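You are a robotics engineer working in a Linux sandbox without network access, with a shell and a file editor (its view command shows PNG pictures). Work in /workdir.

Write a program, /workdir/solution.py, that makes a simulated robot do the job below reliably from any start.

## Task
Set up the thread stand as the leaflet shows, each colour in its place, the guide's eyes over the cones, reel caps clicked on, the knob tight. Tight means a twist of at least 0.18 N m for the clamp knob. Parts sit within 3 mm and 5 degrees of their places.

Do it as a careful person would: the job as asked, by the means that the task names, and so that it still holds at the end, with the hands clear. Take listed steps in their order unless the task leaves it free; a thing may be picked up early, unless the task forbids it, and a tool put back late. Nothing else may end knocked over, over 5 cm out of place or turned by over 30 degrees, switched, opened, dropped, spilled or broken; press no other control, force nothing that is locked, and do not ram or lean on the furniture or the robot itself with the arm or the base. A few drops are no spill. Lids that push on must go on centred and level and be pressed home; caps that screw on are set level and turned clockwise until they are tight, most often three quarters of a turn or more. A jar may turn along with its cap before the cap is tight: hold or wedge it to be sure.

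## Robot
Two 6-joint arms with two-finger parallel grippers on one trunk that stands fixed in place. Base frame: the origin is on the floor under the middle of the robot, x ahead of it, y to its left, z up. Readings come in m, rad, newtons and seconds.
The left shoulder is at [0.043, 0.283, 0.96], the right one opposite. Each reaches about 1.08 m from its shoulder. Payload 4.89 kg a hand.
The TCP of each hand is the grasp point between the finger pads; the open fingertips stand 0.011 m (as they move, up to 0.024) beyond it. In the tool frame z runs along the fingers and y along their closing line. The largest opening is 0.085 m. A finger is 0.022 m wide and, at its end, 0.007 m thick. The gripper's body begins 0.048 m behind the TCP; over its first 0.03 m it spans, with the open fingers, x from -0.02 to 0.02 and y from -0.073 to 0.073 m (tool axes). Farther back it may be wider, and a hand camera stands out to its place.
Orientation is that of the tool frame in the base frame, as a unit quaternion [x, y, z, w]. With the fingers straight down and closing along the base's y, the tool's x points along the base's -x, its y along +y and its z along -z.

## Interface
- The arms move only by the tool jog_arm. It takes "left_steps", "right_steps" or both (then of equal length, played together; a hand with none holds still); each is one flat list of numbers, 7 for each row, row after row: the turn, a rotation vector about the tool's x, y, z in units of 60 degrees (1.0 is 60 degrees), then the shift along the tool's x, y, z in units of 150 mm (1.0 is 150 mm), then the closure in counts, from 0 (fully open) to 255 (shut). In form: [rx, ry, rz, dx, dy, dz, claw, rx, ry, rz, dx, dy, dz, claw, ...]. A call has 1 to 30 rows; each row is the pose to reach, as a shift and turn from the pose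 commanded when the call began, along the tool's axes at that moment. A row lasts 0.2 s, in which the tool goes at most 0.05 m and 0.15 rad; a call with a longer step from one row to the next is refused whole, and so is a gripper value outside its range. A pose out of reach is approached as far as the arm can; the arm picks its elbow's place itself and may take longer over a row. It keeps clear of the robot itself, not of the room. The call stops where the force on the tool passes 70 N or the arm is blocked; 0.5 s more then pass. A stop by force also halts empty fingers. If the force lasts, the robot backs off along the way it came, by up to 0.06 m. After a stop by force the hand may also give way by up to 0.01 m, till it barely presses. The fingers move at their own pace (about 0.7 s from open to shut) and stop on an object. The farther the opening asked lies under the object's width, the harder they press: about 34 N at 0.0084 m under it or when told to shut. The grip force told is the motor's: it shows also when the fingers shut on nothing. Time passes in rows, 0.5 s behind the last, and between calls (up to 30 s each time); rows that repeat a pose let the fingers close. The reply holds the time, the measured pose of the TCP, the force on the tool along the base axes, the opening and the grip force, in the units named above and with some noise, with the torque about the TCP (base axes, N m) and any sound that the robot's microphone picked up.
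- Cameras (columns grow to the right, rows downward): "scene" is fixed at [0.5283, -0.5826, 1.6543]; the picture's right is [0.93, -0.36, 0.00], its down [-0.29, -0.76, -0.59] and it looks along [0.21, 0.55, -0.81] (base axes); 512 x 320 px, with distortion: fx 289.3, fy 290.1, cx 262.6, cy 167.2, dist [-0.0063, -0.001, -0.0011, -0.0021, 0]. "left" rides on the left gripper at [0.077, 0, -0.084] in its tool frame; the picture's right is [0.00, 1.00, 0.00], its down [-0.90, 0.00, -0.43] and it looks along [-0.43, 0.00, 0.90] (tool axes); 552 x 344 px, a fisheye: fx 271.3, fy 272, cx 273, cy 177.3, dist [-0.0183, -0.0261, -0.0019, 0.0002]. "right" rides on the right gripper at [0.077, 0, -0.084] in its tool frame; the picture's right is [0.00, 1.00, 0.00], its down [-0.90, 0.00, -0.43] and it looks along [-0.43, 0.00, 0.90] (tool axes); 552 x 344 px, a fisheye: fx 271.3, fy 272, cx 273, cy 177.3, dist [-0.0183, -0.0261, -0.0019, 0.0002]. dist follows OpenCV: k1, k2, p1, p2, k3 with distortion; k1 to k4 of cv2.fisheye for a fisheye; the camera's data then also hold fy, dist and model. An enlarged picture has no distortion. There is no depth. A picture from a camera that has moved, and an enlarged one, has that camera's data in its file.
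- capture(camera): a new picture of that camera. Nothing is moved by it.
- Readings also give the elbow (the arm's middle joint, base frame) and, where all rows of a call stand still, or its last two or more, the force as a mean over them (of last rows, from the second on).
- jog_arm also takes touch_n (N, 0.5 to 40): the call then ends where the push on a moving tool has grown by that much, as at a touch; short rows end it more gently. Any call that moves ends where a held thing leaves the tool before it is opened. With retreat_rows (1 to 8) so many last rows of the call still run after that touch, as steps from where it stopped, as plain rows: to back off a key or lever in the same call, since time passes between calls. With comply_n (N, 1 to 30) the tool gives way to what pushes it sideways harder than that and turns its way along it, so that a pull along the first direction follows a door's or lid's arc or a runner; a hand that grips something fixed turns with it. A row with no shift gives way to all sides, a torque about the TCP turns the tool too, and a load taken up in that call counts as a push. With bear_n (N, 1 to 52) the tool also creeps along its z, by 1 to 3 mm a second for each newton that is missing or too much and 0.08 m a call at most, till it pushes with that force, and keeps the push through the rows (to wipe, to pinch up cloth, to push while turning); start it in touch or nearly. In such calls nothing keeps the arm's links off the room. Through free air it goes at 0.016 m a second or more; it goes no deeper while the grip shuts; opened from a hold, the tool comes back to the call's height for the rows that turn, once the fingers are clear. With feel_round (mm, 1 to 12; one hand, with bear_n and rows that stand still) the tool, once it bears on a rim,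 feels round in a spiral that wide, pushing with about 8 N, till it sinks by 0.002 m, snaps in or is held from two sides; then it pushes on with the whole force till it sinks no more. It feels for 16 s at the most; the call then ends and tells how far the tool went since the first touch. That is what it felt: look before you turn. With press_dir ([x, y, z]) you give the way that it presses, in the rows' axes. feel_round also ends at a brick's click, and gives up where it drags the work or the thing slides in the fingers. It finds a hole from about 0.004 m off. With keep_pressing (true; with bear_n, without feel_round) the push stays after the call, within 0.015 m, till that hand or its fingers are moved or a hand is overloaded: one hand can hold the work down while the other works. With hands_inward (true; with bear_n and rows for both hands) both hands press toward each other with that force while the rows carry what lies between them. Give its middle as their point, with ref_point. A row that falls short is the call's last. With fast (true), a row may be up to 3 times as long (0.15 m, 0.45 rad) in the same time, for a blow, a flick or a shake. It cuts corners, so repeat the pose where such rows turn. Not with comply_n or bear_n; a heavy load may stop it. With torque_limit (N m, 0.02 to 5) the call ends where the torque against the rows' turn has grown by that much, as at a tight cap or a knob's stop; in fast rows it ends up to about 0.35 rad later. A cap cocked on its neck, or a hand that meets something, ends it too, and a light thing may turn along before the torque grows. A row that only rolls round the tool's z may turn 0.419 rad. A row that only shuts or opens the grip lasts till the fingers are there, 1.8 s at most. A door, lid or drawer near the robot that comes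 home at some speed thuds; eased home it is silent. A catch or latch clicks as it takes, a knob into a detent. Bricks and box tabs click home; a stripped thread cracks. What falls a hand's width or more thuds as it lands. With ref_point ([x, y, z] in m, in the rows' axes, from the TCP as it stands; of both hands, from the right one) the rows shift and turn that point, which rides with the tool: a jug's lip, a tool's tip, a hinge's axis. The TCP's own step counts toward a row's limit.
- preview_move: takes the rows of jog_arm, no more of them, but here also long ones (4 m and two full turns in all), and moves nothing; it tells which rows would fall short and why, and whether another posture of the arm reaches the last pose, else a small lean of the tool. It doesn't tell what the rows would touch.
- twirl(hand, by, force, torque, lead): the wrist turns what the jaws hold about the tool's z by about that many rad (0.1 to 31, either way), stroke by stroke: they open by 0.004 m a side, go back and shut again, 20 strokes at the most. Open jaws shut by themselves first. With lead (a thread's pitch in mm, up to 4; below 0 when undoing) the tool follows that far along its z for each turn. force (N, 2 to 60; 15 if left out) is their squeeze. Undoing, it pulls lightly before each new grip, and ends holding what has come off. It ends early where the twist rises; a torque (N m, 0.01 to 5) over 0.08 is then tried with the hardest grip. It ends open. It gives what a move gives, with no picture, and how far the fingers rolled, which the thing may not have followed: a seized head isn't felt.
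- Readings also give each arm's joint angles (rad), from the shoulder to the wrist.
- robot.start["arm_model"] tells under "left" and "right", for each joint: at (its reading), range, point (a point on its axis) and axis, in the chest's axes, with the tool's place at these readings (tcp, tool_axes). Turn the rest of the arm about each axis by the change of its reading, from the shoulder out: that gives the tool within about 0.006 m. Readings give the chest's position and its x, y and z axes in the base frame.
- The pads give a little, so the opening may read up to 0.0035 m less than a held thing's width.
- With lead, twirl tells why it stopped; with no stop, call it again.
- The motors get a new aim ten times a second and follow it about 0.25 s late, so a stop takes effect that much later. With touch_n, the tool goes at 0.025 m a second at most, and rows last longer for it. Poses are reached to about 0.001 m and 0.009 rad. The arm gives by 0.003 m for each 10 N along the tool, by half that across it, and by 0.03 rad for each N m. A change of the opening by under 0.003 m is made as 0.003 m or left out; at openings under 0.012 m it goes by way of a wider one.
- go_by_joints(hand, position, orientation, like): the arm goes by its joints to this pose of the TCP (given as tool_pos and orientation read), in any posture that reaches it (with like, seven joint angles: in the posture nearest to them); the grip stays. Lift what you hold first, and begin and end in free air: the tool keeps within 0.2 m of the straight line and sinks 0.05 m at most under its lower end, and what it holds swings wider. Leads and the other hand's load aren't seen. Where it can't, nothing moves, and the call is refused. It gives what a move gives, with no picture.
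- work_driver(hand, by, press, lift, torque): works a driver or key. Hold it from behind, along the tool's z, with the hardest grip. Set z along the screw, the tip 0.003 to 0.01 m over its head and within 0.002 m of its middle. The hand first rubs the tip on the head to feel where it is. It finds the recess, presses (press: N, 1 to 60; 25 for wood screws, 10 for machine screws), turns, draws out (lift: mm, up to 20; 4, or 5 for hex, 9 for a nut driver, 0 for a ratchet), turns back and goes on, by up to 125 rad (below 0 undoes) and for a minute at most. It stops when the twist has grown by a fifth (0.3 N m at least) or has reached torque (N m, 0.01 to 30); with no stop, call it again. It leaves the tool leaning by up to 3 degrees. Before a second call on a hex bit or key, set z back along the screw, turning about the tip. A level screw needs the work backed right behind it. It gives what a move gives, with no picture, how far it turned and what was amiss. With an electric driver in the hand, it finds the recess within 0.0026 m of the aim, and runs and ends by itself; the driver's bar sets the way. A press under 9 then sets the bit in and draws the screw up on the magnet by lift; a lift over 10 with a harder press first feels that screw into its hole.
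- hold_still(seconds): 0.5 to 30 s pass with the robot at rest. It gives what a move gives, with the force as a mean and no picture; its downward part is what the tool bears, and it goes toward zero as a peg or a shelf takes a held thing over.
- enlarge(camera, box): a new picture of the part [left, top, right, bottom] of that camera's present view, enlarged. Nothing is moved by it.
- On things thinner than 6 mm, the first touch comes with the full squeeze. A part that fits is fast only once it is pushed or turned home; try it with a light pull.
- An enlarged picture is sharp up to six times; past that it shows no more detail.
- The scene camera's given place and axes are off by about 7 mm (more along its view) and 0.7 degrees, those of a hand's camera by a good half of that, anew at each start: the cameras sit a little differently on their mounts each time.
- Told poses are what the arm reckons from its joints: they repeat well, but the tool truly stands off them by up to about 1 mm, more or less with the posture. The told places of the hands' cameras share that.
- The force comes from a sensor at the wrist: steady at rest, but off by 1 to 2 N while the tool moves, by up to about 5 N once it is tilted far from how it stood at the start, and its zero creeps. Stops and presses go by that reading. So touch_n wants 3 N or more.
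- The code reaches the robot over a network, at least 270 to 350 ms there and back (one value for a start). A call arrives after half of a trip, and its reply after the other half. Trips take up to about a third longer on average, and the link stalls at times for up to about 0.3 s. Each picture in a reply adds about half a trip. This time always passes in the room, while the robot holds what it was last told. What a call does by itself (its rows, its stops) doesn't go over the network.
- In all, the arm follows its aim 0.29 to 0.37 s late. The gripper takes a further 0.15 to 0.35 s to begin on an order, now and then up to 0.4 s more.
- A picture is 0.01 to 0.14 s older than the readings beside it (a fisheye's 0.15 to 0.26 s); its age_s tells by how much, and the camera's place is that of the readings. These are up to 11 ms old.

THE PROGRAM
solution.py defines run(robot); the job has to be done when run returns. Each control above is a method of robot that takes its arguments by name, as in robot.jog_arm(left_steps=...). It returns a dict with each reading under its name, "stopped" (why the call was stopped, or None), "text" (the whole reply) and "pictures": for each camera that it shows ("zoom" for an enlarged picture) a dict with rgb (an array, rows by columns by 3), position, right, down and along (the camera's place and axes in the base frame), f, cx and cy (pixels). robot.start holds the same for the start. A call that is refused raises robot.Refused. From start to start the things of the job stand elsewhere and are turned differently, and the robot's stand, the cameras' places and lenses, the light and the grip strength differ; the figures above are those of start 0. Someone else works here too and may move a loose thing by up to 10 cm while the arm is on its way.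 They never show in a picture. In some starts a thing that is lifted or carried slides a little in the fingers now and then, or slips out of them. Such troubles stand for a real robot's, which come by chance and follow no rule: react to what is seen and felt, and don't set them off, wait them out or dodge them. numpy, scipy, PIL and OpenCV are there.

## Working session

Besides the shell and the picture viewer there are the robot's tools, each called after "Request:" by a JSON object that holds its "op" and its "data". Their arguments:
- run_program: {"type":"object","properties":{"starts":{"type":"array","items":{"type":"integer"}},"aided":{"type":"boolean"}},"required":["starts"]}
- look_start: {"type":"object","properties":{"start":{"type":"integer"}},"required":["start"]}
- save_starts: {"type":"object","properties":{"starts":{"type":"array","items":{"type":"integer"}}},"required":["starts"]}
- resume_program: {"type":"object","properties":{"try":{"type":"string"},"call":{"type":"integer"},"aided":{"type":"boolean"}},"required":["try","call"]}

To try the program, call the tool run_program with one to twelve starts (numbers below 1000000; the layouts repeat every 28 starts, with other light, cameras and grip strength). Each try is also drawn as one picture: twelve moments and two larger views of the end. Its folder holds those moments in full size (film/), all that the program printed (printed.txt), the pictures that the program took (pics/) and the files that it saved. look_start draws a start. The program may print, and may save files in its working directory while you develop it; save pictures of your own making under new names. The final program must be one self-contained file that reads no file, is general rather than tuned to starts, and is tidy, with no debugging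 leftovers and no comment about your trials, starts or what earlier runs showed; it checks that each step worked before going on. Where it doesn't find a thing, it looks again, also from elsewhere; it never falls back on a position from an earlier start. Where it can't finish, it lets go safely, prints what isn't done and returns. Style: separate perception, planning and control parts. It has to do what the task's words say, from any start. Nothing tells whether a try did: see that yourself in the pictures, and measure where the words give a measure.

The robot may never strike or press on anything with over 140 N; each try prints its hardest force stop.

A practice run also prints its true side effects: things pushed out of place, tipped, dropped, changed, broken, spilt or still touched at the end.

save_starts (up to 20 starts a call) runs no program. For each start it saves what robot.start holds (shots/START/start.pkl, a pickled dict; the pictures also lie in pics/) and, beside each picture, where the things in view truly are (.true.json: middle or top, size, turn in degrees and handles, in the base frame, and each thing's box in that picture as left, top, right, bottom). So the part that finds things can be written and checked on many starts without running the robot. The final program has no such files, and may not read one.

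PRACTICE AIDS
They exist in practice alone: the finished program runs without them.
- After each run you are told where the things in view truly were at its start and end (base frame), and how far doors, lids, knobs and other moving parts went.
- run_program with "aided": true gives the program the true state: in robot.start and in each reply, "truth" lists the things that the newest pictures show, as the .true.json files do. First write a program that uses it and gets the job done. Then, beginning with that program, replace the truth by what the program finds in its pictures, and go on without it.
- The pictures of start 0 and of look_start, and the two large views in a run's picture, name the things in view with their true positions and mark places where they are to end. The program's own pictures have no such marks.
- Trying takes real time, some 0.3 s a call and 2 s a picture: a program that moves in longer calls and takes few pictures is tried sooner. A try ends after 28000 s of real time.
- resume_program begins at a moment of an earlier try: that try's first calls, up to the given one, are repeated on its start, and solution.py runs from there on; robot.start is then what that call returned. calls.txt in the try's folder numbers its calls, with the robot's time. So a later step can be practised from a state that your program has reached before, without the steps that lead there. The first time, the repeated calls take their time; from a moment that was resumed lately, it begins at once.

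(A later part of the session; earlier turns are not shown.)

Request:
{"op": "run_program", "data": {"starts": [29,32,37]}}

```text
start 29: the program ran to its end; ended at 976 s after 409 calls; force stops 0; side effects: none; picture: runs/015_start29/film.png
truly, at the start (base frame, m): thread stand base middle [0.885, 0.073, 0.782], turned 97.0 degrees; cone holder middle [0.621, 0.248, 0.765], turned 75.0 degrees; cone holder middle [0.711, 0.326, 0.765], turned -150.0 degrees; cone holder middle [0.93, 0.322, 0.765], turned -98.0 degrees; red overlock cone middle [0.779, 0.451, 0.796], turned -22.0 degrees; yellow overlock cone middle [0.883, 0.43, 0.796], turned 147.0 degrees; blue overlock cone middle [0.642, 0.498, 0.796], turned 35.0 degrees; green cotton reel middle [0.814, -0.265, 0.767], turned 126.0 degrees; purple cotton reel middle [0.748, -0.467, 0.767], turned -134.0 degrees; pin cushion middle [0.645, -0.24, 0.758], turned 35.0 degrees; guide mast middle [0.828, -0.165, 0.849], turned -114.0 degrees; thread guide middle [0.665, 0.053, 0.747], turned -62.0 degrees; reel cap middle [0.964, -0.31, 0.748], turned 78.0 degrees; reel cap middle [0.906, -0.302, 0.748], turned -65.0 degrees; clamp knob middle [0.665, -0.329, 0.752], turned -83.0 degrees; mast block middle [0.828, -0.165, 0.756], turned -114.0 degrees
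truly, at the end (base frame, m): thread stand base middle [0.885, 0.073, 0.782], turned 97.0 degrees; cone holder middle [0.888, -0.017, 0.779], turned 32.0 degrees; cone holder middle [0.878, 0.073, 0.779], turned -73.0 degrees; cone holder middle [0.867, 0.162, 0.779], turned -111.0 degrees; red overlock cone middle [0.888, -0.016, 0.814], turned -55.0 degrees; yellow overlock cone middle [0.878, 0.072, 0.814], turned 134.0 degrees; blue overlock cone middle [0.866, 0.162, 0.814], turned 2.0 degrees; green cotton reel middle [0.948, -0.02, 0.781], turned 135.0 degrees; purple cotton reel middle [0.942, 0.035, 0.781], turned -60.0 degrees; pin cushion middle [0.924, 0.164, 0.772], turned 102.0 degrees; guide mast middle [0.828, 0.066, 0.857], turned -86.0 degrees; thread guide middle [0.804, 0.065, 0.941], turned -87.0 degrees; reel cap middle [0.942, 0.035, 0.817], turned 135.0 degrees; reel cap middle [0.949, -0.02, 0.817], turned -58.0 degrees; clamp knob middle [0.828, 0.066, 0.96], turned -58.0 degrees
calibrated 0.95 [0.8852 0.0735 0.7396] 96.9 [ 1.5 -0.4 -5.3  2.9 -3.5  1.1] [ 0.7 -1.8  1.4 -6.1 -0.3 -0.6]
mast r15 tries 0 h -0.6>-0.6 | sup 0.99 [-0.2  0.   0.1] tilt 0.1 yaw 0.3
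holder r15 tries 0 h -0.3>-0.3 | sup 0.96 [ 0.4  0.1 -0.1] tilt 0.5 yaw -0.0
holder l-35 tries 0 h -0.7>-0.7 | sup 0.77 [ 0.6 -0.2 -0.1] tilt 1.1 yaw 0.0
holder l0 tries 0 h -0.0>-0.0 | sup 0.91 [ 0.2 -0.1  0.3] tilt 0.5 yaw 0.0
red cone l20 tries 0 h -0.1>-0.1 | sup 0.97 [-0.6  0.6  0.4] tilt 0.4 yaw 0.0
yellow cone l5 tries 0 h 0.1>0.1 | sup 0.98 [ 0.9 -0.1  0.4] tilt 0.3 yaw -0.0
blue cone l0 tries 0 h 0.1>0.1 | sup 0.95 [ 0.  -0.3  1.6] tilt 0.6 yaw -0.0
green reel r20 tries 0 h 29.2>20.8 | sup 0.94 [-0.1 -0.2 -0.2] tilt 0.5 yaw -0.0
staged purple reel r0 tries 0 h 0.2>0.2
purple reel l20 tries 5 h 19.5>19.5 | sup 0.89 [0.3 0.5 0.2] tilt 0.3 yaw -0.0
cap r20 tries 0 h 6.3>4.2 | sup 0.99 [-0.1  0.2  1.2] tilt 1.2 yaw 0.0
cap r30 tries 0 h 11.8>1.1 | sup 0.80 [-0.5 -0.4  1.1] tilt 1.8 yaw -0.0
cushion l5 tries 0 h 1.1>1.1 | sup 0.97 [-0.1 -0.4  0.5] tilt 0.1 yaw 0.0
guide l0 tries 0 h 0.5>0.5 | sup 0.99 [1.2 0.1 0.1] tilt 0.1 yaw 0.1
knob r15 tries 0 h 7.4>7.4 | sup 0.84 [1.4 0.5 5.7] tilt 0.3 yaw -0.0
knob: the guide is not where it was
   looked round: base 0.95 missing []
knob: the guide is not where it was
   looked round: base 0.96 missing []
knob: the guide is not where it was
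   looked round: base 0.95 missing []
knob: the guide is not where it was
   looked round: base 0.58 missing []
knob: the guide is not where it was
   looked round: base 0.59 missing []
knob: the guide is not where it was
Stopped: the knob could not be fitted. Not done: tighten the knob.

start 32: the program ran to its end; ended at 1135 s after 453 calls; force stops 0; side effects: none; picture: runs/015_start32/film.png
truly, at the start (base frame, m): thread stand base middle [0.861, -0.002, 0.782], turned -87.0 degrees; cone holder middle [0.884, 0.213, 0.765], turned -122.0 degrees; cone holder middle [0.666, 0.37, 0.765], turned -148.0 degrees; cone holder middle [0.713, 0.124, 0.765], turned -29.0 degrees; red overlock cone middle [0.853, 0.451, 0.796], turned -109.0 degrees; yellow overlock cone middle [1.052, 0.322, 0.796], turned -137.0 degrees; blue overlock cone middle [0.786, 0.307, 0.796], turned 153.0 degrees; green cotton reel middle [0.61, -0.43, 0.767], turned 177.0 degrees; purple cotton reel middle [0.973, -0.367, 0.767], turned -113.0 degrees; pin cushion middle [0.808, -0.487, 0.758], turned 40.0 degrees; guide mast middle [0.819, -0.244, 0.849], turned -58.0 degrees; thread guide middle [0.683, -0.065, 0.747], turned -94.0 degrees; reel cap middle [0.63, -0.365, 0.748], turned -25.0 degrees; reel cap middle [0.648, -0.25, 0.748], turned -91.0 degrees; clamp knob middle [0.905, -0.271, 0.752], turned -18.0 degrees; mast block middle [0.819, -0.244, 0.756], turned -58.0 degrees
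truly, at the end (base frame, m): thread stand base middle [0.861, -0.002, 0.782], turned -86.0 degrees; cone holder middle [0.874, -0.091, 0.779], turned -138.0 degrees; cone holder middle [0.863, 0.089, 0.779], turned -175.0 degrees; cone holder middle [0.868, -0.001, 0.779], turned -136.0 degrees; red overlock cone middle [0.863, 0.089, 0.814], turned -136.0 degrees; yellow overlock cone middle [0.869, -0.001, 0.814], turned -155.0 degrees; blue overlock cone middle [0.874, -0.092, 0.814], turned 127.0 degrees; green cotton reel middle [0.803, 0.095, 0.781], turned 180.0 degrees; purple cotton reel middle [0.806, 0.041, 0.781], turned -101.0 degrees; pin cushion middle [0.816, -0.09, 0.772], turned 64.0 degrees; guide mast middle [0.918, 0.002, 0.857], turned -89.0 degrees; thread guide middle [0.895, 0.002, 0.941], turned -89.0 degrees; reel cap middle [0.806, 0.04, 0.817], turned -22.0 degrees; reel cap middle [0.802, 0.095, 0.817], turned -67.0 degrees; clamp knob middle [0.918, 0.002, 0.96], turned -19.0 degrees
calibrated 0.92 [ 0.8612 -0.0006  0.7393] -86.5 [-1.5 -3.8  3.  -0.6  1.5  2.9] [ -2.6  -6.7   2.4 -12.5  -3.7  -0.1]
mast r25 tries 0 h 0.4>0.4 | sup 0.93 [-0.2 -0.  -0.1] tilt 0.1 yaw -0.1
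holder l0 tries 0 h 0.4>0.4 | sup 0.93 [0.3 0.  0.1] tilt 0.4 yaw -0.0
holder r-10 tries 0 h -0.1>-0.1 | sup 0.93 [ 0.1 -0.5 -0.6] tilt 0.6 yaw 0.0
holder l20 tries 0 h -0.4>-0.4 | sup 0.94 [-0.1  0.  -0.4] tilt 0.5 yaw -0.0
red cone l5 tries 0 h 0.0>0.0 | sup 0.97 [-0.4  0.5  0.8] tilt 0.4 yaw -0.0
yellow cone: something has been moved
   looked round: base 0.93 missing []
yellow cone: the left arm was stopped: stopped in row 4 (left hand): the held thing left the tool; the commanded pose is now the measured one
   looked round: base 0.91 missing []
yellow cone l30 tries 0 h 0.1>0.1 | sup 0.97 [-0.3  0.2  0.6] tilt 0.3 yaw -0.0
blue cone l25 tries 0 h 0.3>0.3 | sup 0.98 [ 0.2 -0.5  1. ] tilt 0.5 yaw -0.0
green reel r15 tries 0 h 4.5>0.1 | sup 0.93 [-0.4  0.3  0.6] tilt 0.3 yaw -0.0
purple reel r10 tries 5 h 0.6>0.6 | sup 0.89 [-0.1  0.5  0.2] tilt 0.4 yaw 0.0
cap l5 tries 0 h 10.5>1.5 | sup 0.97 [-0.6  0.4  1.7] tilt 1.1 yaw 0.0
cap r0 tries 0 h 9.4>1.0 | sup 0.80 [-0.3  0.   1.1] tilt 1.1 yaw 0.0
cushion r15 tries 4 h 2.1>2.1 | sup 0.96 [0.9 0.2 1.7] tilt 0.4 yaw 0.0
guide: the left arm was stopped: stopped in row 6 (left hand): the held thing left the tool; the commanded pose is now the measured one
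   looked round: base 0.93 missing []
guide l40 tries 1 h 15.2>14.8 | sup 0.86 [-0.8 -0.9  1.6] tilt 1.7 yaw -0.1
knob r25 tries 0 h 7.9>7.9 | sup 0.84 [0.4 0.  6.7] tilt 1.0 yaw 0.0
tight after 6.07 turns, last 14 deg, height 0.7, guide yaw -1.1
The thread stand is set up.

start 37: the program ran to its end; ended at 1061 s after 467 calls; force stops 0; side effects: none; picture: runs/015_start37/film.png
truly, at the start (base frame, m): thread stand base middle [0.817, -0.023, 0.782], turned 92.0 degrees; cone holder middle [0.895, 0.236, 0.765], turned 127.0 degrees; cone holder middle [0.653, 0.165, 0.765], turned -71.0 degrees; cone holder middle [0.661, 0.31, 0.765], turned -137.0 degrees; red overlock cone middle [0.761, 0.369, 0.796], turned -118.0 degrees; yellow overlock cone middle [0.776, 0.484, 0.796], turned -51.0 degrees; blue overlock cone middle [1.049, 0.358, 0.796], turned -167.0 degrees; green cotton reel middle [0.662, -0.451, 0.767], turned -108.0 degrees; purple cotton reel middle [0.973, -0.005, 0.767], turned 168.0 degrees; pin cushion middle [0.916, -0.316, 0.758], turned 23.0 degrees; guide mast middle [0.794, -0.237, 0.849], turned -64.0 degrees; thread guide middle [0.655, -0.143, 0.747], turned 104.0 degrees; reel cap middle [0.661, -0.292, 0.748], turned -121.0 degrees; reel cap middle [0.827, -0.334, 0.748], turned 80.0 degrees; clamp knob middle [0.979, -0.42, 0.752], turned -163.0 degrees; mast block middle [0.794, -0.237, 0.756], turned -64.0 degrees
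truly, at the end (base frame, m): thread stand base middle [0.816, -0.023, 0.782], turned 91.0 degrees; cone holder middle [0.807, 0.067, 0.779], turned 118.0 degrees; cone holder middle [0.811, -0.113, 0.779], turned -118.0 degrees; cone holder middle [0.808, -0.023, 0.779], turned -61.0 degrees; red overlock cone middle [0.812, -0.113, 0.814], turned -156.0 degrees; yellow overlock cone middle [0.809, -0.023, 0.814], turned -69.0 degrees; blue overlock cone middle [0.807, 0.067, 0.814], turned 175.0 degrees; green cotton reel middle [0.871, -0.122, 0.781], turned -116.0 degrees; purple cotton reel middle [0.869, -0.067, 0.781], turned 162.0 degrees; pin cushion middle [0.865, 0.063, 0.772], turned -76.0 degrees; guide mast middle [0.758, -0.025, 0.857], turned 88.0 degrees; thread guide middle [0.782, -0.026, 0.941], turned 86.0 degrees; reel cap middle [0.87, -0.067, 0.817], turned -71.0 degrees; reel cap middle [0.871, -0.122, 0.817], turned 81.0 degrees; clamp knob middle [0.758, -0.025, 0.96], turned -152.0 degrees
calibrated 0.93 [ 0.8178 -0.0228  0.7398] 91.5 [ 1.8 -6.3 -1.6 -1.6  7.4  1.4] [ 1.7 -2.4 -8.2 -0.6 -1.4  6.6]
mast r0 tries 0 h -0.1>-0.1 | sup 0.86 [-0.2 -0.1  4.6] tilt 0.1 yaw 0.1
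mast: the mast does not sit in its place
   looked round: base 0.89 missing []
mast l0 tries 0 h 1.6>1.6 | sup 0.87 [-0.  -0.  -1.6] tilt 0.3 yaw 0.2
holder r0 tries 5 h 2.2>2.2 | sup 0.92 [-0.  -0.  -0.1] tilt 0.5 yaw -0.0
holder r15 tries 7 h 50.9>2.9 | sup 0.86 [0.6 0.3 0. ] tilt 0.2 yaw -0.0
holder: the holder is not where it was
   looked round: base 0.88 missing []
holder l15 tries 0 h 0.0>0.0 | sup 0.87 [0.1 0.2 0.6] tilt 0.7 yaw 0.0
red cone l15 tries 0 h 0.4>0.4 | sup 0.98 [0.4 0.6 0.6] tilt 0.6 yaw -0.0
yellow cone l5 tries 0 h -0.8>-0.8 | sup 0.88 [-0.6  0.3  1.9] tilt 0.3 yaw -0.0
blue cone l30 tries 0 h 0.2>0.2 | sup 0.98 [0.2 0.4 1.1] tilt 0.6 yaw -0.0
green reel r0 tries 0 h 0.5>0.5 | sup 0.84 [ 0.1 -0.3  0.2] tilt 0.2 yaw -0.0
staged purple reel l30 tries 0 h 1.8>1.8
purple reel r5 tries 5 h 1.0>1.0 | sup 0.91 [-0.6 -0.3 -0. ] tilt 0.1 yaw -0.0
cap r0 tries 0 h 1.6>0.3 | sup 0.89 [-0.2 -0.3  0.8] tilt 1.0 yaw 0.0
cap r5 tries 0 h 10.3>1.7 | sup 0.91 [0.1 0.  0.8] tilt 1.1 yaw 0.0
staged cushion r0 tries 0 h 0.8>0.8
cushion l5 tries 9 h 1.9>1.9 | sup 0.98 [-0.4  0.2 -0.7] tilt 1.1 yaw 0.0
guide l0 tries 0 h 2.4>2.4 | sup 0.96 [ 0.4 -0.5  2.7] tilt 0.4 yaw 0.2
knob r10 tries 0 h 5.8>5.8 | sup 0.85 [-0.4 -0.4  5.7] tilt 0.4 yaw 0.0
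tight after 6.08 turns, last 6 deg, height -0.0, guide yaw -1.0
The thread stand is set up.
```

```bash
cd /workdir && ls && ls runs | tail -20 && wc -l dev/*.py && cat dev/e_job.py
```

```text
__pycache__
dev
pics
runs
shots
solution.py
start0
tmp
011_start12
011_start13
011_start15
011_start20
011_start22
011_start27
011_start4
011_start6
011_start7
011_start9
012_start0
012_start2
013_start2
013_start4
013_start7
014_start2
014_start4
015_start29
015_start32
015_start37
   366 dev/a_geometry.py
   500 dev/b_perception.py
    94 dev/bundle.py
   395 dev/c_planning.py
   123 dev/d_control.py
   454 dev/e_job.py
    56 dev/off.py
    21 dev/x_debug.py
    30 dev/x_exp1.py
    46 dev/x_exp2.py
  2085 total


# ======================================================================================
# The job
# ======================================================================================

OVER_PARTS, OVER_MAST = 0.135, 0.25  # heights over the table that clear the loose parts, and the mast
ATTEMPTS = 6
SEATED = 0.003  # a part that stops no higher than this over its seat is home
TIGHT = 0.28  # N m
# Sets of views of the table: the camera's place (y toward the hand's own side), azimuth and lean in degrees.
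LOOKOUTS = [[((0.56, 0.14, 1.25), 0, 14), ((0.56, 0.42, 1.25), 0, 14)],
            [((0.72, 0.52, 1.22), -65, 4), ((0.66, 0.08, 1.22), 35, 0)],
            [((0.68, 0.32, 1.20), -20, 20), ((0.50, 0.25, 1.20), 10, -5)]]


class Job:
    """What is known of the table, and the steps that change it."""

    def __init__(self, robot):
        self.arms = {hand: Arm(robot, hand) for hand in HANDS}
        self.busy = None
        self.things, self.mounted = [], []
        self.top = None
        self.plan = None
        self.wary = True
        JOB.append(self)  # DEV

    def one(self, kind):
        return next((thing for thing in self.things if thing.kind == kind), None)

    def loose(self, kind):
        return [thing for thing in self.things if thing.kind == kind and thing not in self.mounted]

    @property
    def holding(self):
        return next((arm for arm in self.arms.values() if arm.held), None)

    # ---- Getting about

    def travel(self, arm, goal, headroom=OVER_MAST):
        arm.move(plan_route(arm.body, arm.aim, goal, self.things, headroom))

    def park(self, arm):
        self.travel(arm, Pose([0.42, SIDE[arm.hand] * 0.5, 1.12], tool_axes(0, 0)))

    def engage(self, hand):
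        """Gives that arm, after the other one has got out of its way."""
        if self.busy not in (None, hand):
            self.park(self.arms[self.busy])
        self.busy = hand
        return self.arms[hand]

    # ---- Looking

    def overview(self, lookouts):
        views = []
        for hand in sorted(HANDS[::-1], key=lambda hand: hand != self.busy):
            arm = self.engage(hand)
            for place, azimuth, lean in lookouts:
                axes = tool_axes(SIDE[hand] * azimuth * DEG, lean * DEG)
                goal = Pose(np.array(place) * [1, SIDE[hand], 1] - axes @ CAMERA_PLACE, axes)
                if arm.held:
                    goal = goal.raised(max(TABLE_HEIGHT + OVER_MAST + arm.body.depth(goal) - goal.p[2], 0))
                else:
                    arm.set_opening(WIDEST)
                self.travel(arm, within_reach(hand, goal))
                views.append(arm.look(past_load=True))
        return views

    def close_views(self, base):
        views = []
        for hand in sorted(HANDS, key=lambda hand: hand != self.busy):
            arm = self.engage(hand)
            for distance in (0.34, 0.38, 0.42, 0.46):
                goal = within_reach(hand, viewpoint(base.pose.p, distance, -SIDE[hand] * 85 * DEG, 10 * DEG))
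                if arm.body.room(goal, skin_of(self.things)) > 0.04:
                    break
            self.travel(arm, goal)
            views.append(arm.look(MEDIUM))
        return views

    def survey(self):
        """Calibrates the cameras on the base, finds the kit and reads the leaflet; gives the places in order."""
        mounts = [arm.mount for arm in self.arms.values()]
        for lookouts in [LOOKOUTS[0]] + LOOKOUTS:
            for mount in mounts:
                mount[:] = 0
            views = self.overview(lookouts)
            self.top = table_top(views)
            base = find_base(views, self.top)
            if not base or calibrate(base, views, mounts) < 0.7:
                continue
            self.things = [base]
            self.take_stock(views)
            support = calibrate(base, views + self.close_views(base), mounts, self.things[1:])
            say("calibrated %.2f" % support, base.pose.p, "%.1f" % (base.pose.yaw / DEG), mm(mounts[0]), mm(mounts[1]))  # DEV
            if support > 0.78:
                break
        else:
            raise Setback("the base could not be made out")
        for lookouts in LOOKOUTS[1:] + [None]:
            self.take_stock(views)
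            leaflet = self.one("leaflet")
            cones = leaflet and read_colours(leaflet, views, CONE_COLOURS, CONE_DRAWINGS)
            reels = leaflet and read_colours(leaflet, views, REEL_COLOURS, REEL_DRAWINGS)
            if cones and reels and not self.missing():
                return assembly_places(cones, reels)
            say("survey again:", self.missing(), cones, reels)  # DEV
            if lookouts:
                views = views[-4:] * bool(self.missing()) + self.overview(lookouts)
        raise Setback(f"not made out: {', '.join(self.missing()) or 'the colours on the leaflet'}")

    def missing(self):
        """The kinds of which fewer are accounted for than the kit has."""
        known = [thing.kind for thing in self.things] + [arm.held.kind for arm in self.arms.values() if arm.held]
        return [kind for kind, count in EXPECTED.items() for _ in range(count - known.count(kind))]

    def take_stock(self, views):
        """Keeps the loose things that are still where they were, and looks for the others."""
        for thing in [t for t in self.things if t.kind != "base" and t not in self.mounted]:
            fit = locate_loose(thing, views, self.things)
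            if fit.support > least_support(thing.kind):
                thing.pose = fit.pose
            elif fit.count:
                self.things.remove(thing)
        for kind in dict.fromkeys(self.missing()):
            if kind != "mast":
                self.things += find(kind, self.missing().count(kind), views, self.things, self.top)
            elif self.one("block"):
                fit = locate_mast(self.one("block").pose.raised(MAST_IN_BLOCK), views, self.things)
                self.things += [Thing(kind, fit.pose)] * int(fit.support > least_support(kind))
        for t in self.things: note("   ", t.kind, t.pose.p, "%.0f" % (t.pose.yaw / DEG))  # DEV

    def look_round(self, wanted):
        """Looks over the table anew, from other places too as long as something is not found."""
        for lookouts in LOOKOUTS:
            views = self.overview(lookouts)
            base = self.one("base")
            fit = locate_loose(base, views, self.things)
            if fit.support < 0.7:
                found = find_base(views, self.top, base, self.mounted)
                fit = locate_loose(found, views, []) if found else fit
            self.move_base(fit.pose)
            self.take_stock(views)
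            say("   looked round: base %.2f" % fit.support, "missing", self.missing())  # DEV
            if fit.support > 0.45 and not set(self.missing()) - {"block", "leaflet"}:
                return
        if wanted in self.missing() and not self.loose(wanted):
            raise Failure(f"the {wanted} is not to be found")

    def move_base(self, pose):
        base = self.one("base")
        shift = pose * base.pose.inverse()
        for thing in [base] + self.mounted:
            thing.pose = shift * thing.pose

    def track(self, kind, view, hiding=()):
        """Brings the pose of a host up to date."""
        host = self.one(kind)
        fit = fit_pose(host, [view], self.things + list(hiding), HOST_SPREADS[kind], 0.005)
        note("track", kind, show(fit, host.pose))  # DEV
        if fit.count < 20:
            return
        if fit.support < 0.5:
            raise Setback(f"the {kind} is not where it was")
        if kind == "base":
            self.move_base(fit.pose)
        else:
            host.pose = fit.pose

    def watch(self, view, place, hiding=()):
        """Objects if something has turned up near where the hand is going."""
        area = strangers(view, self.things + list(hiding), place, self.top)
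        if area: note("strangers", area * 1e6)  # DEV
        if self.wary and area > 0.0004:
            raise Setback("something has been moved")

    # ---- Taking a part

    def refit(self, part, view):
        fit = locate_loose(part, [view], self.things)
        note("refit", part.kind, show(fit, part.pose))  # DEV
        if fit.support < least_support(part.kind):
            raise Setback(f"the {part.kind} is not where it was")
        turned = abs(wrap(fit.pose.yaw - part.pose.yaw)) > 1
        part.pose = fit.pose
        if turned:
            raise Setback(f"the {part.kind} stands the other way round")

    def take(self, plan):
        arm, part = self.engage(plan.hand), plan.part
        arm.set_opening(plan.grip.width + SPARE_TO_TAKE)
        grasp = part.pose * plan.take
        lowest = grasp.p[2] - arm.body.depth(grasp)
        over, high = part.skin()[:, 2].max() + 0.02 - lowest, TABLE_HEIGHT + OVER_PARTS - lowest
        self.travel(arm, within_reach(arm.hand, grasp.raised(max(over, high))), OVER_PARTS)
        view = arm.look()
        self.refit(part, view)
        self.watch(view, part.pose.p)
        if high > over + 0.02:
            arm.move(glide(arm.aim, within_reach(arm.hand, (part.pose * plan.take).raised(over)), 0.02))
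            self.refit(part, arm.look(MEDIUM))
        grasp = part.pose * plan.take
        arm.move(glide(arm.aim, within_reach(arm.hand, grasp.raised(over - 0.012))))
        arm.approach(grasp)
        arm.grip(0)
        if not -0.004 < arm.opening - plan.grip.width < 0.003:
            arm.grip(plan.grip.width + SPARE_TO_TAKE)
            raise Setback(f"the fingers did not close on the {part.kind}")
        in_hand = arm.tool.inverse() * part.pose
        arm.held = Thing(part.kind, in_hand.shifted([0, -in_hand.apply(plan.grip.point)[1], 0]))
        self.things.remove(part)
        self.plan = plan
        seat = plan.place.pose(self.things)
        on_host = np.linalg.norm((part.pose.p - seat.p)[:2]) < 0.01
        arm.rise(max(LIFT * (0.5 + 0.5 * (part.kind == "mast")),
                     on_host * (seat.p[2] + plan.place.rise + 0.01 - part.pose.p[2])), 0.01)

    # ---- Putting it in its place

    def still_holds(self, arm):
        if arm.held and arm.opening < self.plan.grip.width - 0.005:
            arm.held = None
        return arm.held is not None

    def sight(self, arm, place, height_known=False):
        """Looks at the part in the fingers and at its host; gives the tool's pose that seats the part."""
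        if not self.still_holds(arm):
            raise Setback(f"the {place.kind} has slipped from the fingers")
        view = arm.look()
        fit = locate_held(arm.held, view, self.things, height_known)
        note("held", place.kind, show(fit, arm.load.pose), "in tool", mm(view.tool.local(fit.pose.p) - arm.held.pose.p))  # DEV
        if fit.support > 0.45:
            arm.held.pose = view.tool.inverse() * fit.pose
        if place.host:
            self.track(place.host, view, [arm.load])
        seat, yaw = place.pose(self.things).p, arm.load.pose.yaw
        self.watch(view, seat, [arm.load])
        if place.host and place.kind in ("mast", "guide"):
            yaw += wrap(self.one("base").pose.yaw - yaw, np.pi)
        return Pose(seat, yaw_turn(yaw)) * arm.held.pose.inverse()

    def lower(self, arm, goal, top, bottom, marks, force=5.0):
        """Lowers the part from `top` toward `bottom` over its seat till it touches; gives the height reached."""
        arm.feel_along([goal.raised(height) for height in descent(top, bottom, marks)], force)
        return arm.tool.p[2] - goal.p[2]

    def enter(self, arm, place, goal, bottom):
        """Sets the part onto its host, trying beside the aim where it meets the rim; gives the height reached."""
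        top, bite = place.rise + 0.004, BITES.get(place.kind, 0.006)
        for tries, shift in enumerate([np.zeros(3)] + search_pattern()):
            aim = goal.shifted(shift)
            arm.move([aim.raised(top)])
            height = self.lower(arm, aim, top, bottom, (place.rise, bottom + 0.006))
            note("enter", tries, mm(shift), "height", mm(height))  # DEV
            if not place.host or height < place.rise - bite:
                self.tries = tries  # DEV
                return goal, height
            arm.move([Pose([*arm.aim.p[:2], goal.p[2] + max(top, height + 0.004)], arm.aim.R)])
            if tries == 0:
                arm.held.pose = arm.tool.inverse() * slide_along_sight(arm.load.pose, arm.tool, place.rise - height)
                arm.move([goal.raised(place.rise + HOVER).shifted(self.sidestep(place))])
                goal = self.sight(arm, place, height_known=True)
        raise Setback(f"the {place.kind} does not go on")

    def sidestep(self, place):
        """The guide would hide the mast, so it is looked at from beside it."""
        return -0.035 * self.one("base").pose.R[:, 1] * (place.host == "mast")

    def press_home(self, arm, place, goal, height):
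        """Brings a part that is on its host the rest of the way down."""
        if place.kind == "cap":
            for force in (15, 24, 32):
                arm.bear_down(force, 4)
                if arm.heard("snap"):
                    return
            raise Setback("the cap does not click on")
        for _ in range(3):
            if height < SEATED + self.plan.drop:
                return
            if place.kind == "guide":
                arm.bear_down(7, 3)
                height = arm.tool.p[2] - goal.p[2]
            else:
                arm.aim = arm.tool
                eased = Pose([*arm.aim.p[:2], goal.p[2]], arm.aim.R)
                height = self.lower(arm, eased, height, self.plan.drop or -0.006, (0,), 8.0)
            note("press", mm(height))  # DEV
        if height > place.rise - 0.015 and place.kind == "mast":
            raise Setback("the mast does not go down")

    def let_go(self, arm, pose):
        """Leaves the part, which should now be at that pose, and lifts the hand clear of it."""
        part = Thing(arm.held.kind, pose)
        arm.grip(self.plan.grip.width + SPARE_TO_LEAVE)
        arm.aim, arm.held = arm.tool, None
        self.things.append(part)
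        arm.rise(max(part.skin()[:, 2].max() + 0.02 - (arm.aim.p[2] - arm.body.depth(arm.aim)), 0.02))
        return part

    def put(self, arm):
        """Sets the held part down as planned; gives it."""
        plan, place = self.plan, self.plan.place
        hover = (place.pose(self.things) * plan.put).raised(place.rise + HOVER)
        self.travel(arm, hover.shifted(self.sidestep(place)), OVER_PARTS)
        goal = self.sight(arm, place)
        goal, height = self.enter(arm, place, goal, plan.drop or -0.007)
        first = height  # DEV
        if place.host and place.kind != "knob":
            self.press_home(arm, place, goal, height)
        self.info = "%s %s%d tries %d h %.1f>%.1f" % (place.kind, arm.hand[0], round(np.arcsin(-plan.take.R[2, 0]) / DEG), self.tries, 1000 * first, 1000 * (arm.tool.p[2] - goal.p[2]))  # DEV
        return self.let_go(arm, goal * arm.held.pose)

    def check(self, arm, part, place):
        """Looks whether the part sits in its place; where it does not, notes where it is stuck."""
        view = arm.look()
        self.track("base", view)
        seat = Pose(place.pose(self.things).p, part.pose.R)
        fit = locate_seated(Thing(part.kind, seat), place.rise, view, [t for t in self.things if t is not part])
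        off = seat.inverse() * fit.pose
        say(self.info, "| sup %.2f" % fit.support, mm(off.p), "tilt %.1f yaw %.1f" % (off.tilt / DEG, off.yaw / DEG))  # DEV
        highest = 0.008 if part.kind == "knob" else SEATED
        if (fit.support < least_support(part.kind) or np.linalg.norm(off.p[:2]) > 0.004 or off.p[2] > highest
                or off.tilt > 5 * DEG):
            part.pose = fit.pose
            raise Setback(f"the {part.kind} does not sit in its place")
        part.pose = fit.pose if part.kind in HOST_SPREADS else seat
        self.mounted.append(part)

    def fit_part(self, place):
        """One try at a step of the leaflet."""
        while True:
            if self.holding:
                self.plan = replan_put(self.plan, self.holding.held, place, self.things, self.top)
            else:
                plan = plan_step(self.loose(place.kind), place, self.things, self.top)
                if not plan:
                    raise Setback(f"there is no way to bring the {place.kind} to its place")
                note("==", place.kind, plan.hand, "cost %.1f" % plan.cost, plan.grip, plan.drop, plan.place.host)  # DEV
                self.take(plan)
            arm = self.engage(self.plan.hand)
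            part = self.put(arm)
            if self.plan.place is place:
                return self.check(arm, part, place)
            say("staged", self.info)  # DEV

    # ---- The knob

    def knob_height(self, arm):
        """Looks at the knob on the mast; gives its height over the guide."""
        view, knob = arm.look(), self.one("knob")
        self.track("guide", view)
        seat = Pose(self.one("guide").pose.apply(GUIDE_TOP * UP))
        fit = locate_seated(Thing("knob", seat), 0.01, view, [t for t in self.things if t is not knob])
        note("knob", show(fit, seat))  # DEV
        if fit.support < least_support("knob"):
            self.mounted.remove(knob)
            raise Setback("the knob is not on the mast")
        knob.pose = Pose([*(seat.p + fit.pose.p)[:2] / 2, seat.p[2]])
        return fit.pose.p[2] - seat.p[2]

    def tighten(self, place):
        """Screws the knob down stroke by stroke; where it begins to bind, a slow stroke makes it tight."""
        if self.one("knob") not in self.mounted:
            self.fit_part(place)
        knob, grip = self.one("knob"), GRIPS["knob"][0]
        strokes = plan_strokes(Thing("knob", Pose(knob.pose.p + 0.002 * UP)), self.things)
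        if not strokes:
            raise Setback("there is no way to turn the knob")
        arm = self.engage(strokes.hand)
        arm.set_opening(grip.width + SPARE_TO_TAKE)
        self.travel(arm, (Pose(knob.pose.p) * strokes.tool).raised(LIFT), OVER_PARTS)
        self.knob_height(arm)
        axis, binding, turned = knob.pose.p + 0.002 * UP, False, 0.0
        start = Pose(axis) * strokes.tool
        arm.move([start.raised(0.026)])
        arm.approach(start)
        while turned < 11 * 2 * np.pi:
            arm.grip(0)
            if abs(arm.opening - grip.width) > 0.004:
                arm.grip(grip.width + SPARE_TO_TAKE)
                raise Setback("the fingers did not close on the knob")
            pace, limit = (0.04, TIGHT) if binding else (0.13, 0.6 * TIGHT)
            stopped = arm.swing(axis, -strokes.sweep, pace, torque_limit=limit)
            swept = wrap(azimuth_of(start) - azimuth_of(arm.tool))
            turned += swept
            note("stroke %.0f" % (swept / DEG), binding, stopped)  # DEV
            arm.grip(grip.width + 0.012)
            if stopped and binding:
                break
            binding = bool(stopped)
            arm.swing(axis, swept, 0.135)
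            arm.follow([start])
        else:
            raise Setback("the knob does not get tight")
        arm.rise(LIFT)
        height = self.knob_height(arm)
        say("tight after %.2f turns, last %.0f deg, height %.1f, guide yaw %.1f" % (turned / 2 / np.pi, swept / DEG, 1000 * height, wrap(self.one("guide").pose.yaw - self.one("base").pose.yaw) / DEG))  # DEV
        if height > 0.0025:
            raise Setback("the knob binds before it is down")

    # ---- The whole

    def persist(self, action, place):
        """Does a step; after a setback it frees the hand, looks over the table and tries again."""
        for attempt in range(ATTEMPTS):
            self.wary = attempt == 0
            try:
                if attempt:
                    self.back_off()
                    self.look_round(place.kind)
                return action(place)
            except Setback as setback:
                print(f"{place.kind}: {setback}")
                note("SETBACK", setback)  # DEV
        raise Failure(f"the {place.kind} could not be fitted")

    def back_off(self):
        arm = self.arms[self.busy]
        self.still_holds(arm)
        arm.aim = arm.tool
        arm.follow([within_reach(arm.hand, pose) for pose in glide(arm.aim, arm.aim.raised(LIFT), 0.01)])

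    def withdraw(self):
        """Sets down what a hand still holds, and takes the hands away."""
        for arm in sorted(self.arms.values(), key=lambda arm: arm.hand != self.busy):
            if self.still_holds(arm):
                self.wary = False
                self.plan = replan_put(self.plan, arm.held, None, self.things, self.top)
                self.put(self.engage(arm.hand))
        if self.busy:
            self.park(self.arms[self.busy])


def run(robot):
    job = Job(robot)
    to_do = ["find the kit"]
    try:
        places = job.survey()
        steps = [(f"fit the {place.kind}", job.fit_part, place) for place in places]
        steps.append(("tighten the knob", job.tighten, places[-1]))
        to_do = [name for name, _, _ in steps]
        for _, action, place in steps:
            job.persist(action, place)
            to_do.pop(0)
    except (Setback, Failure, robot.Refused) as reason:
        print(f"Stopped: {reason}. Not done: {', '.join(to_do)}.")
    try:
        job.withdraw()
    except (Setback, robot.Refused) as reason:
        print(f"The hands could not be taken away: {reason}.")
    if not to_do:
        print("The thread stand is set up.")
```

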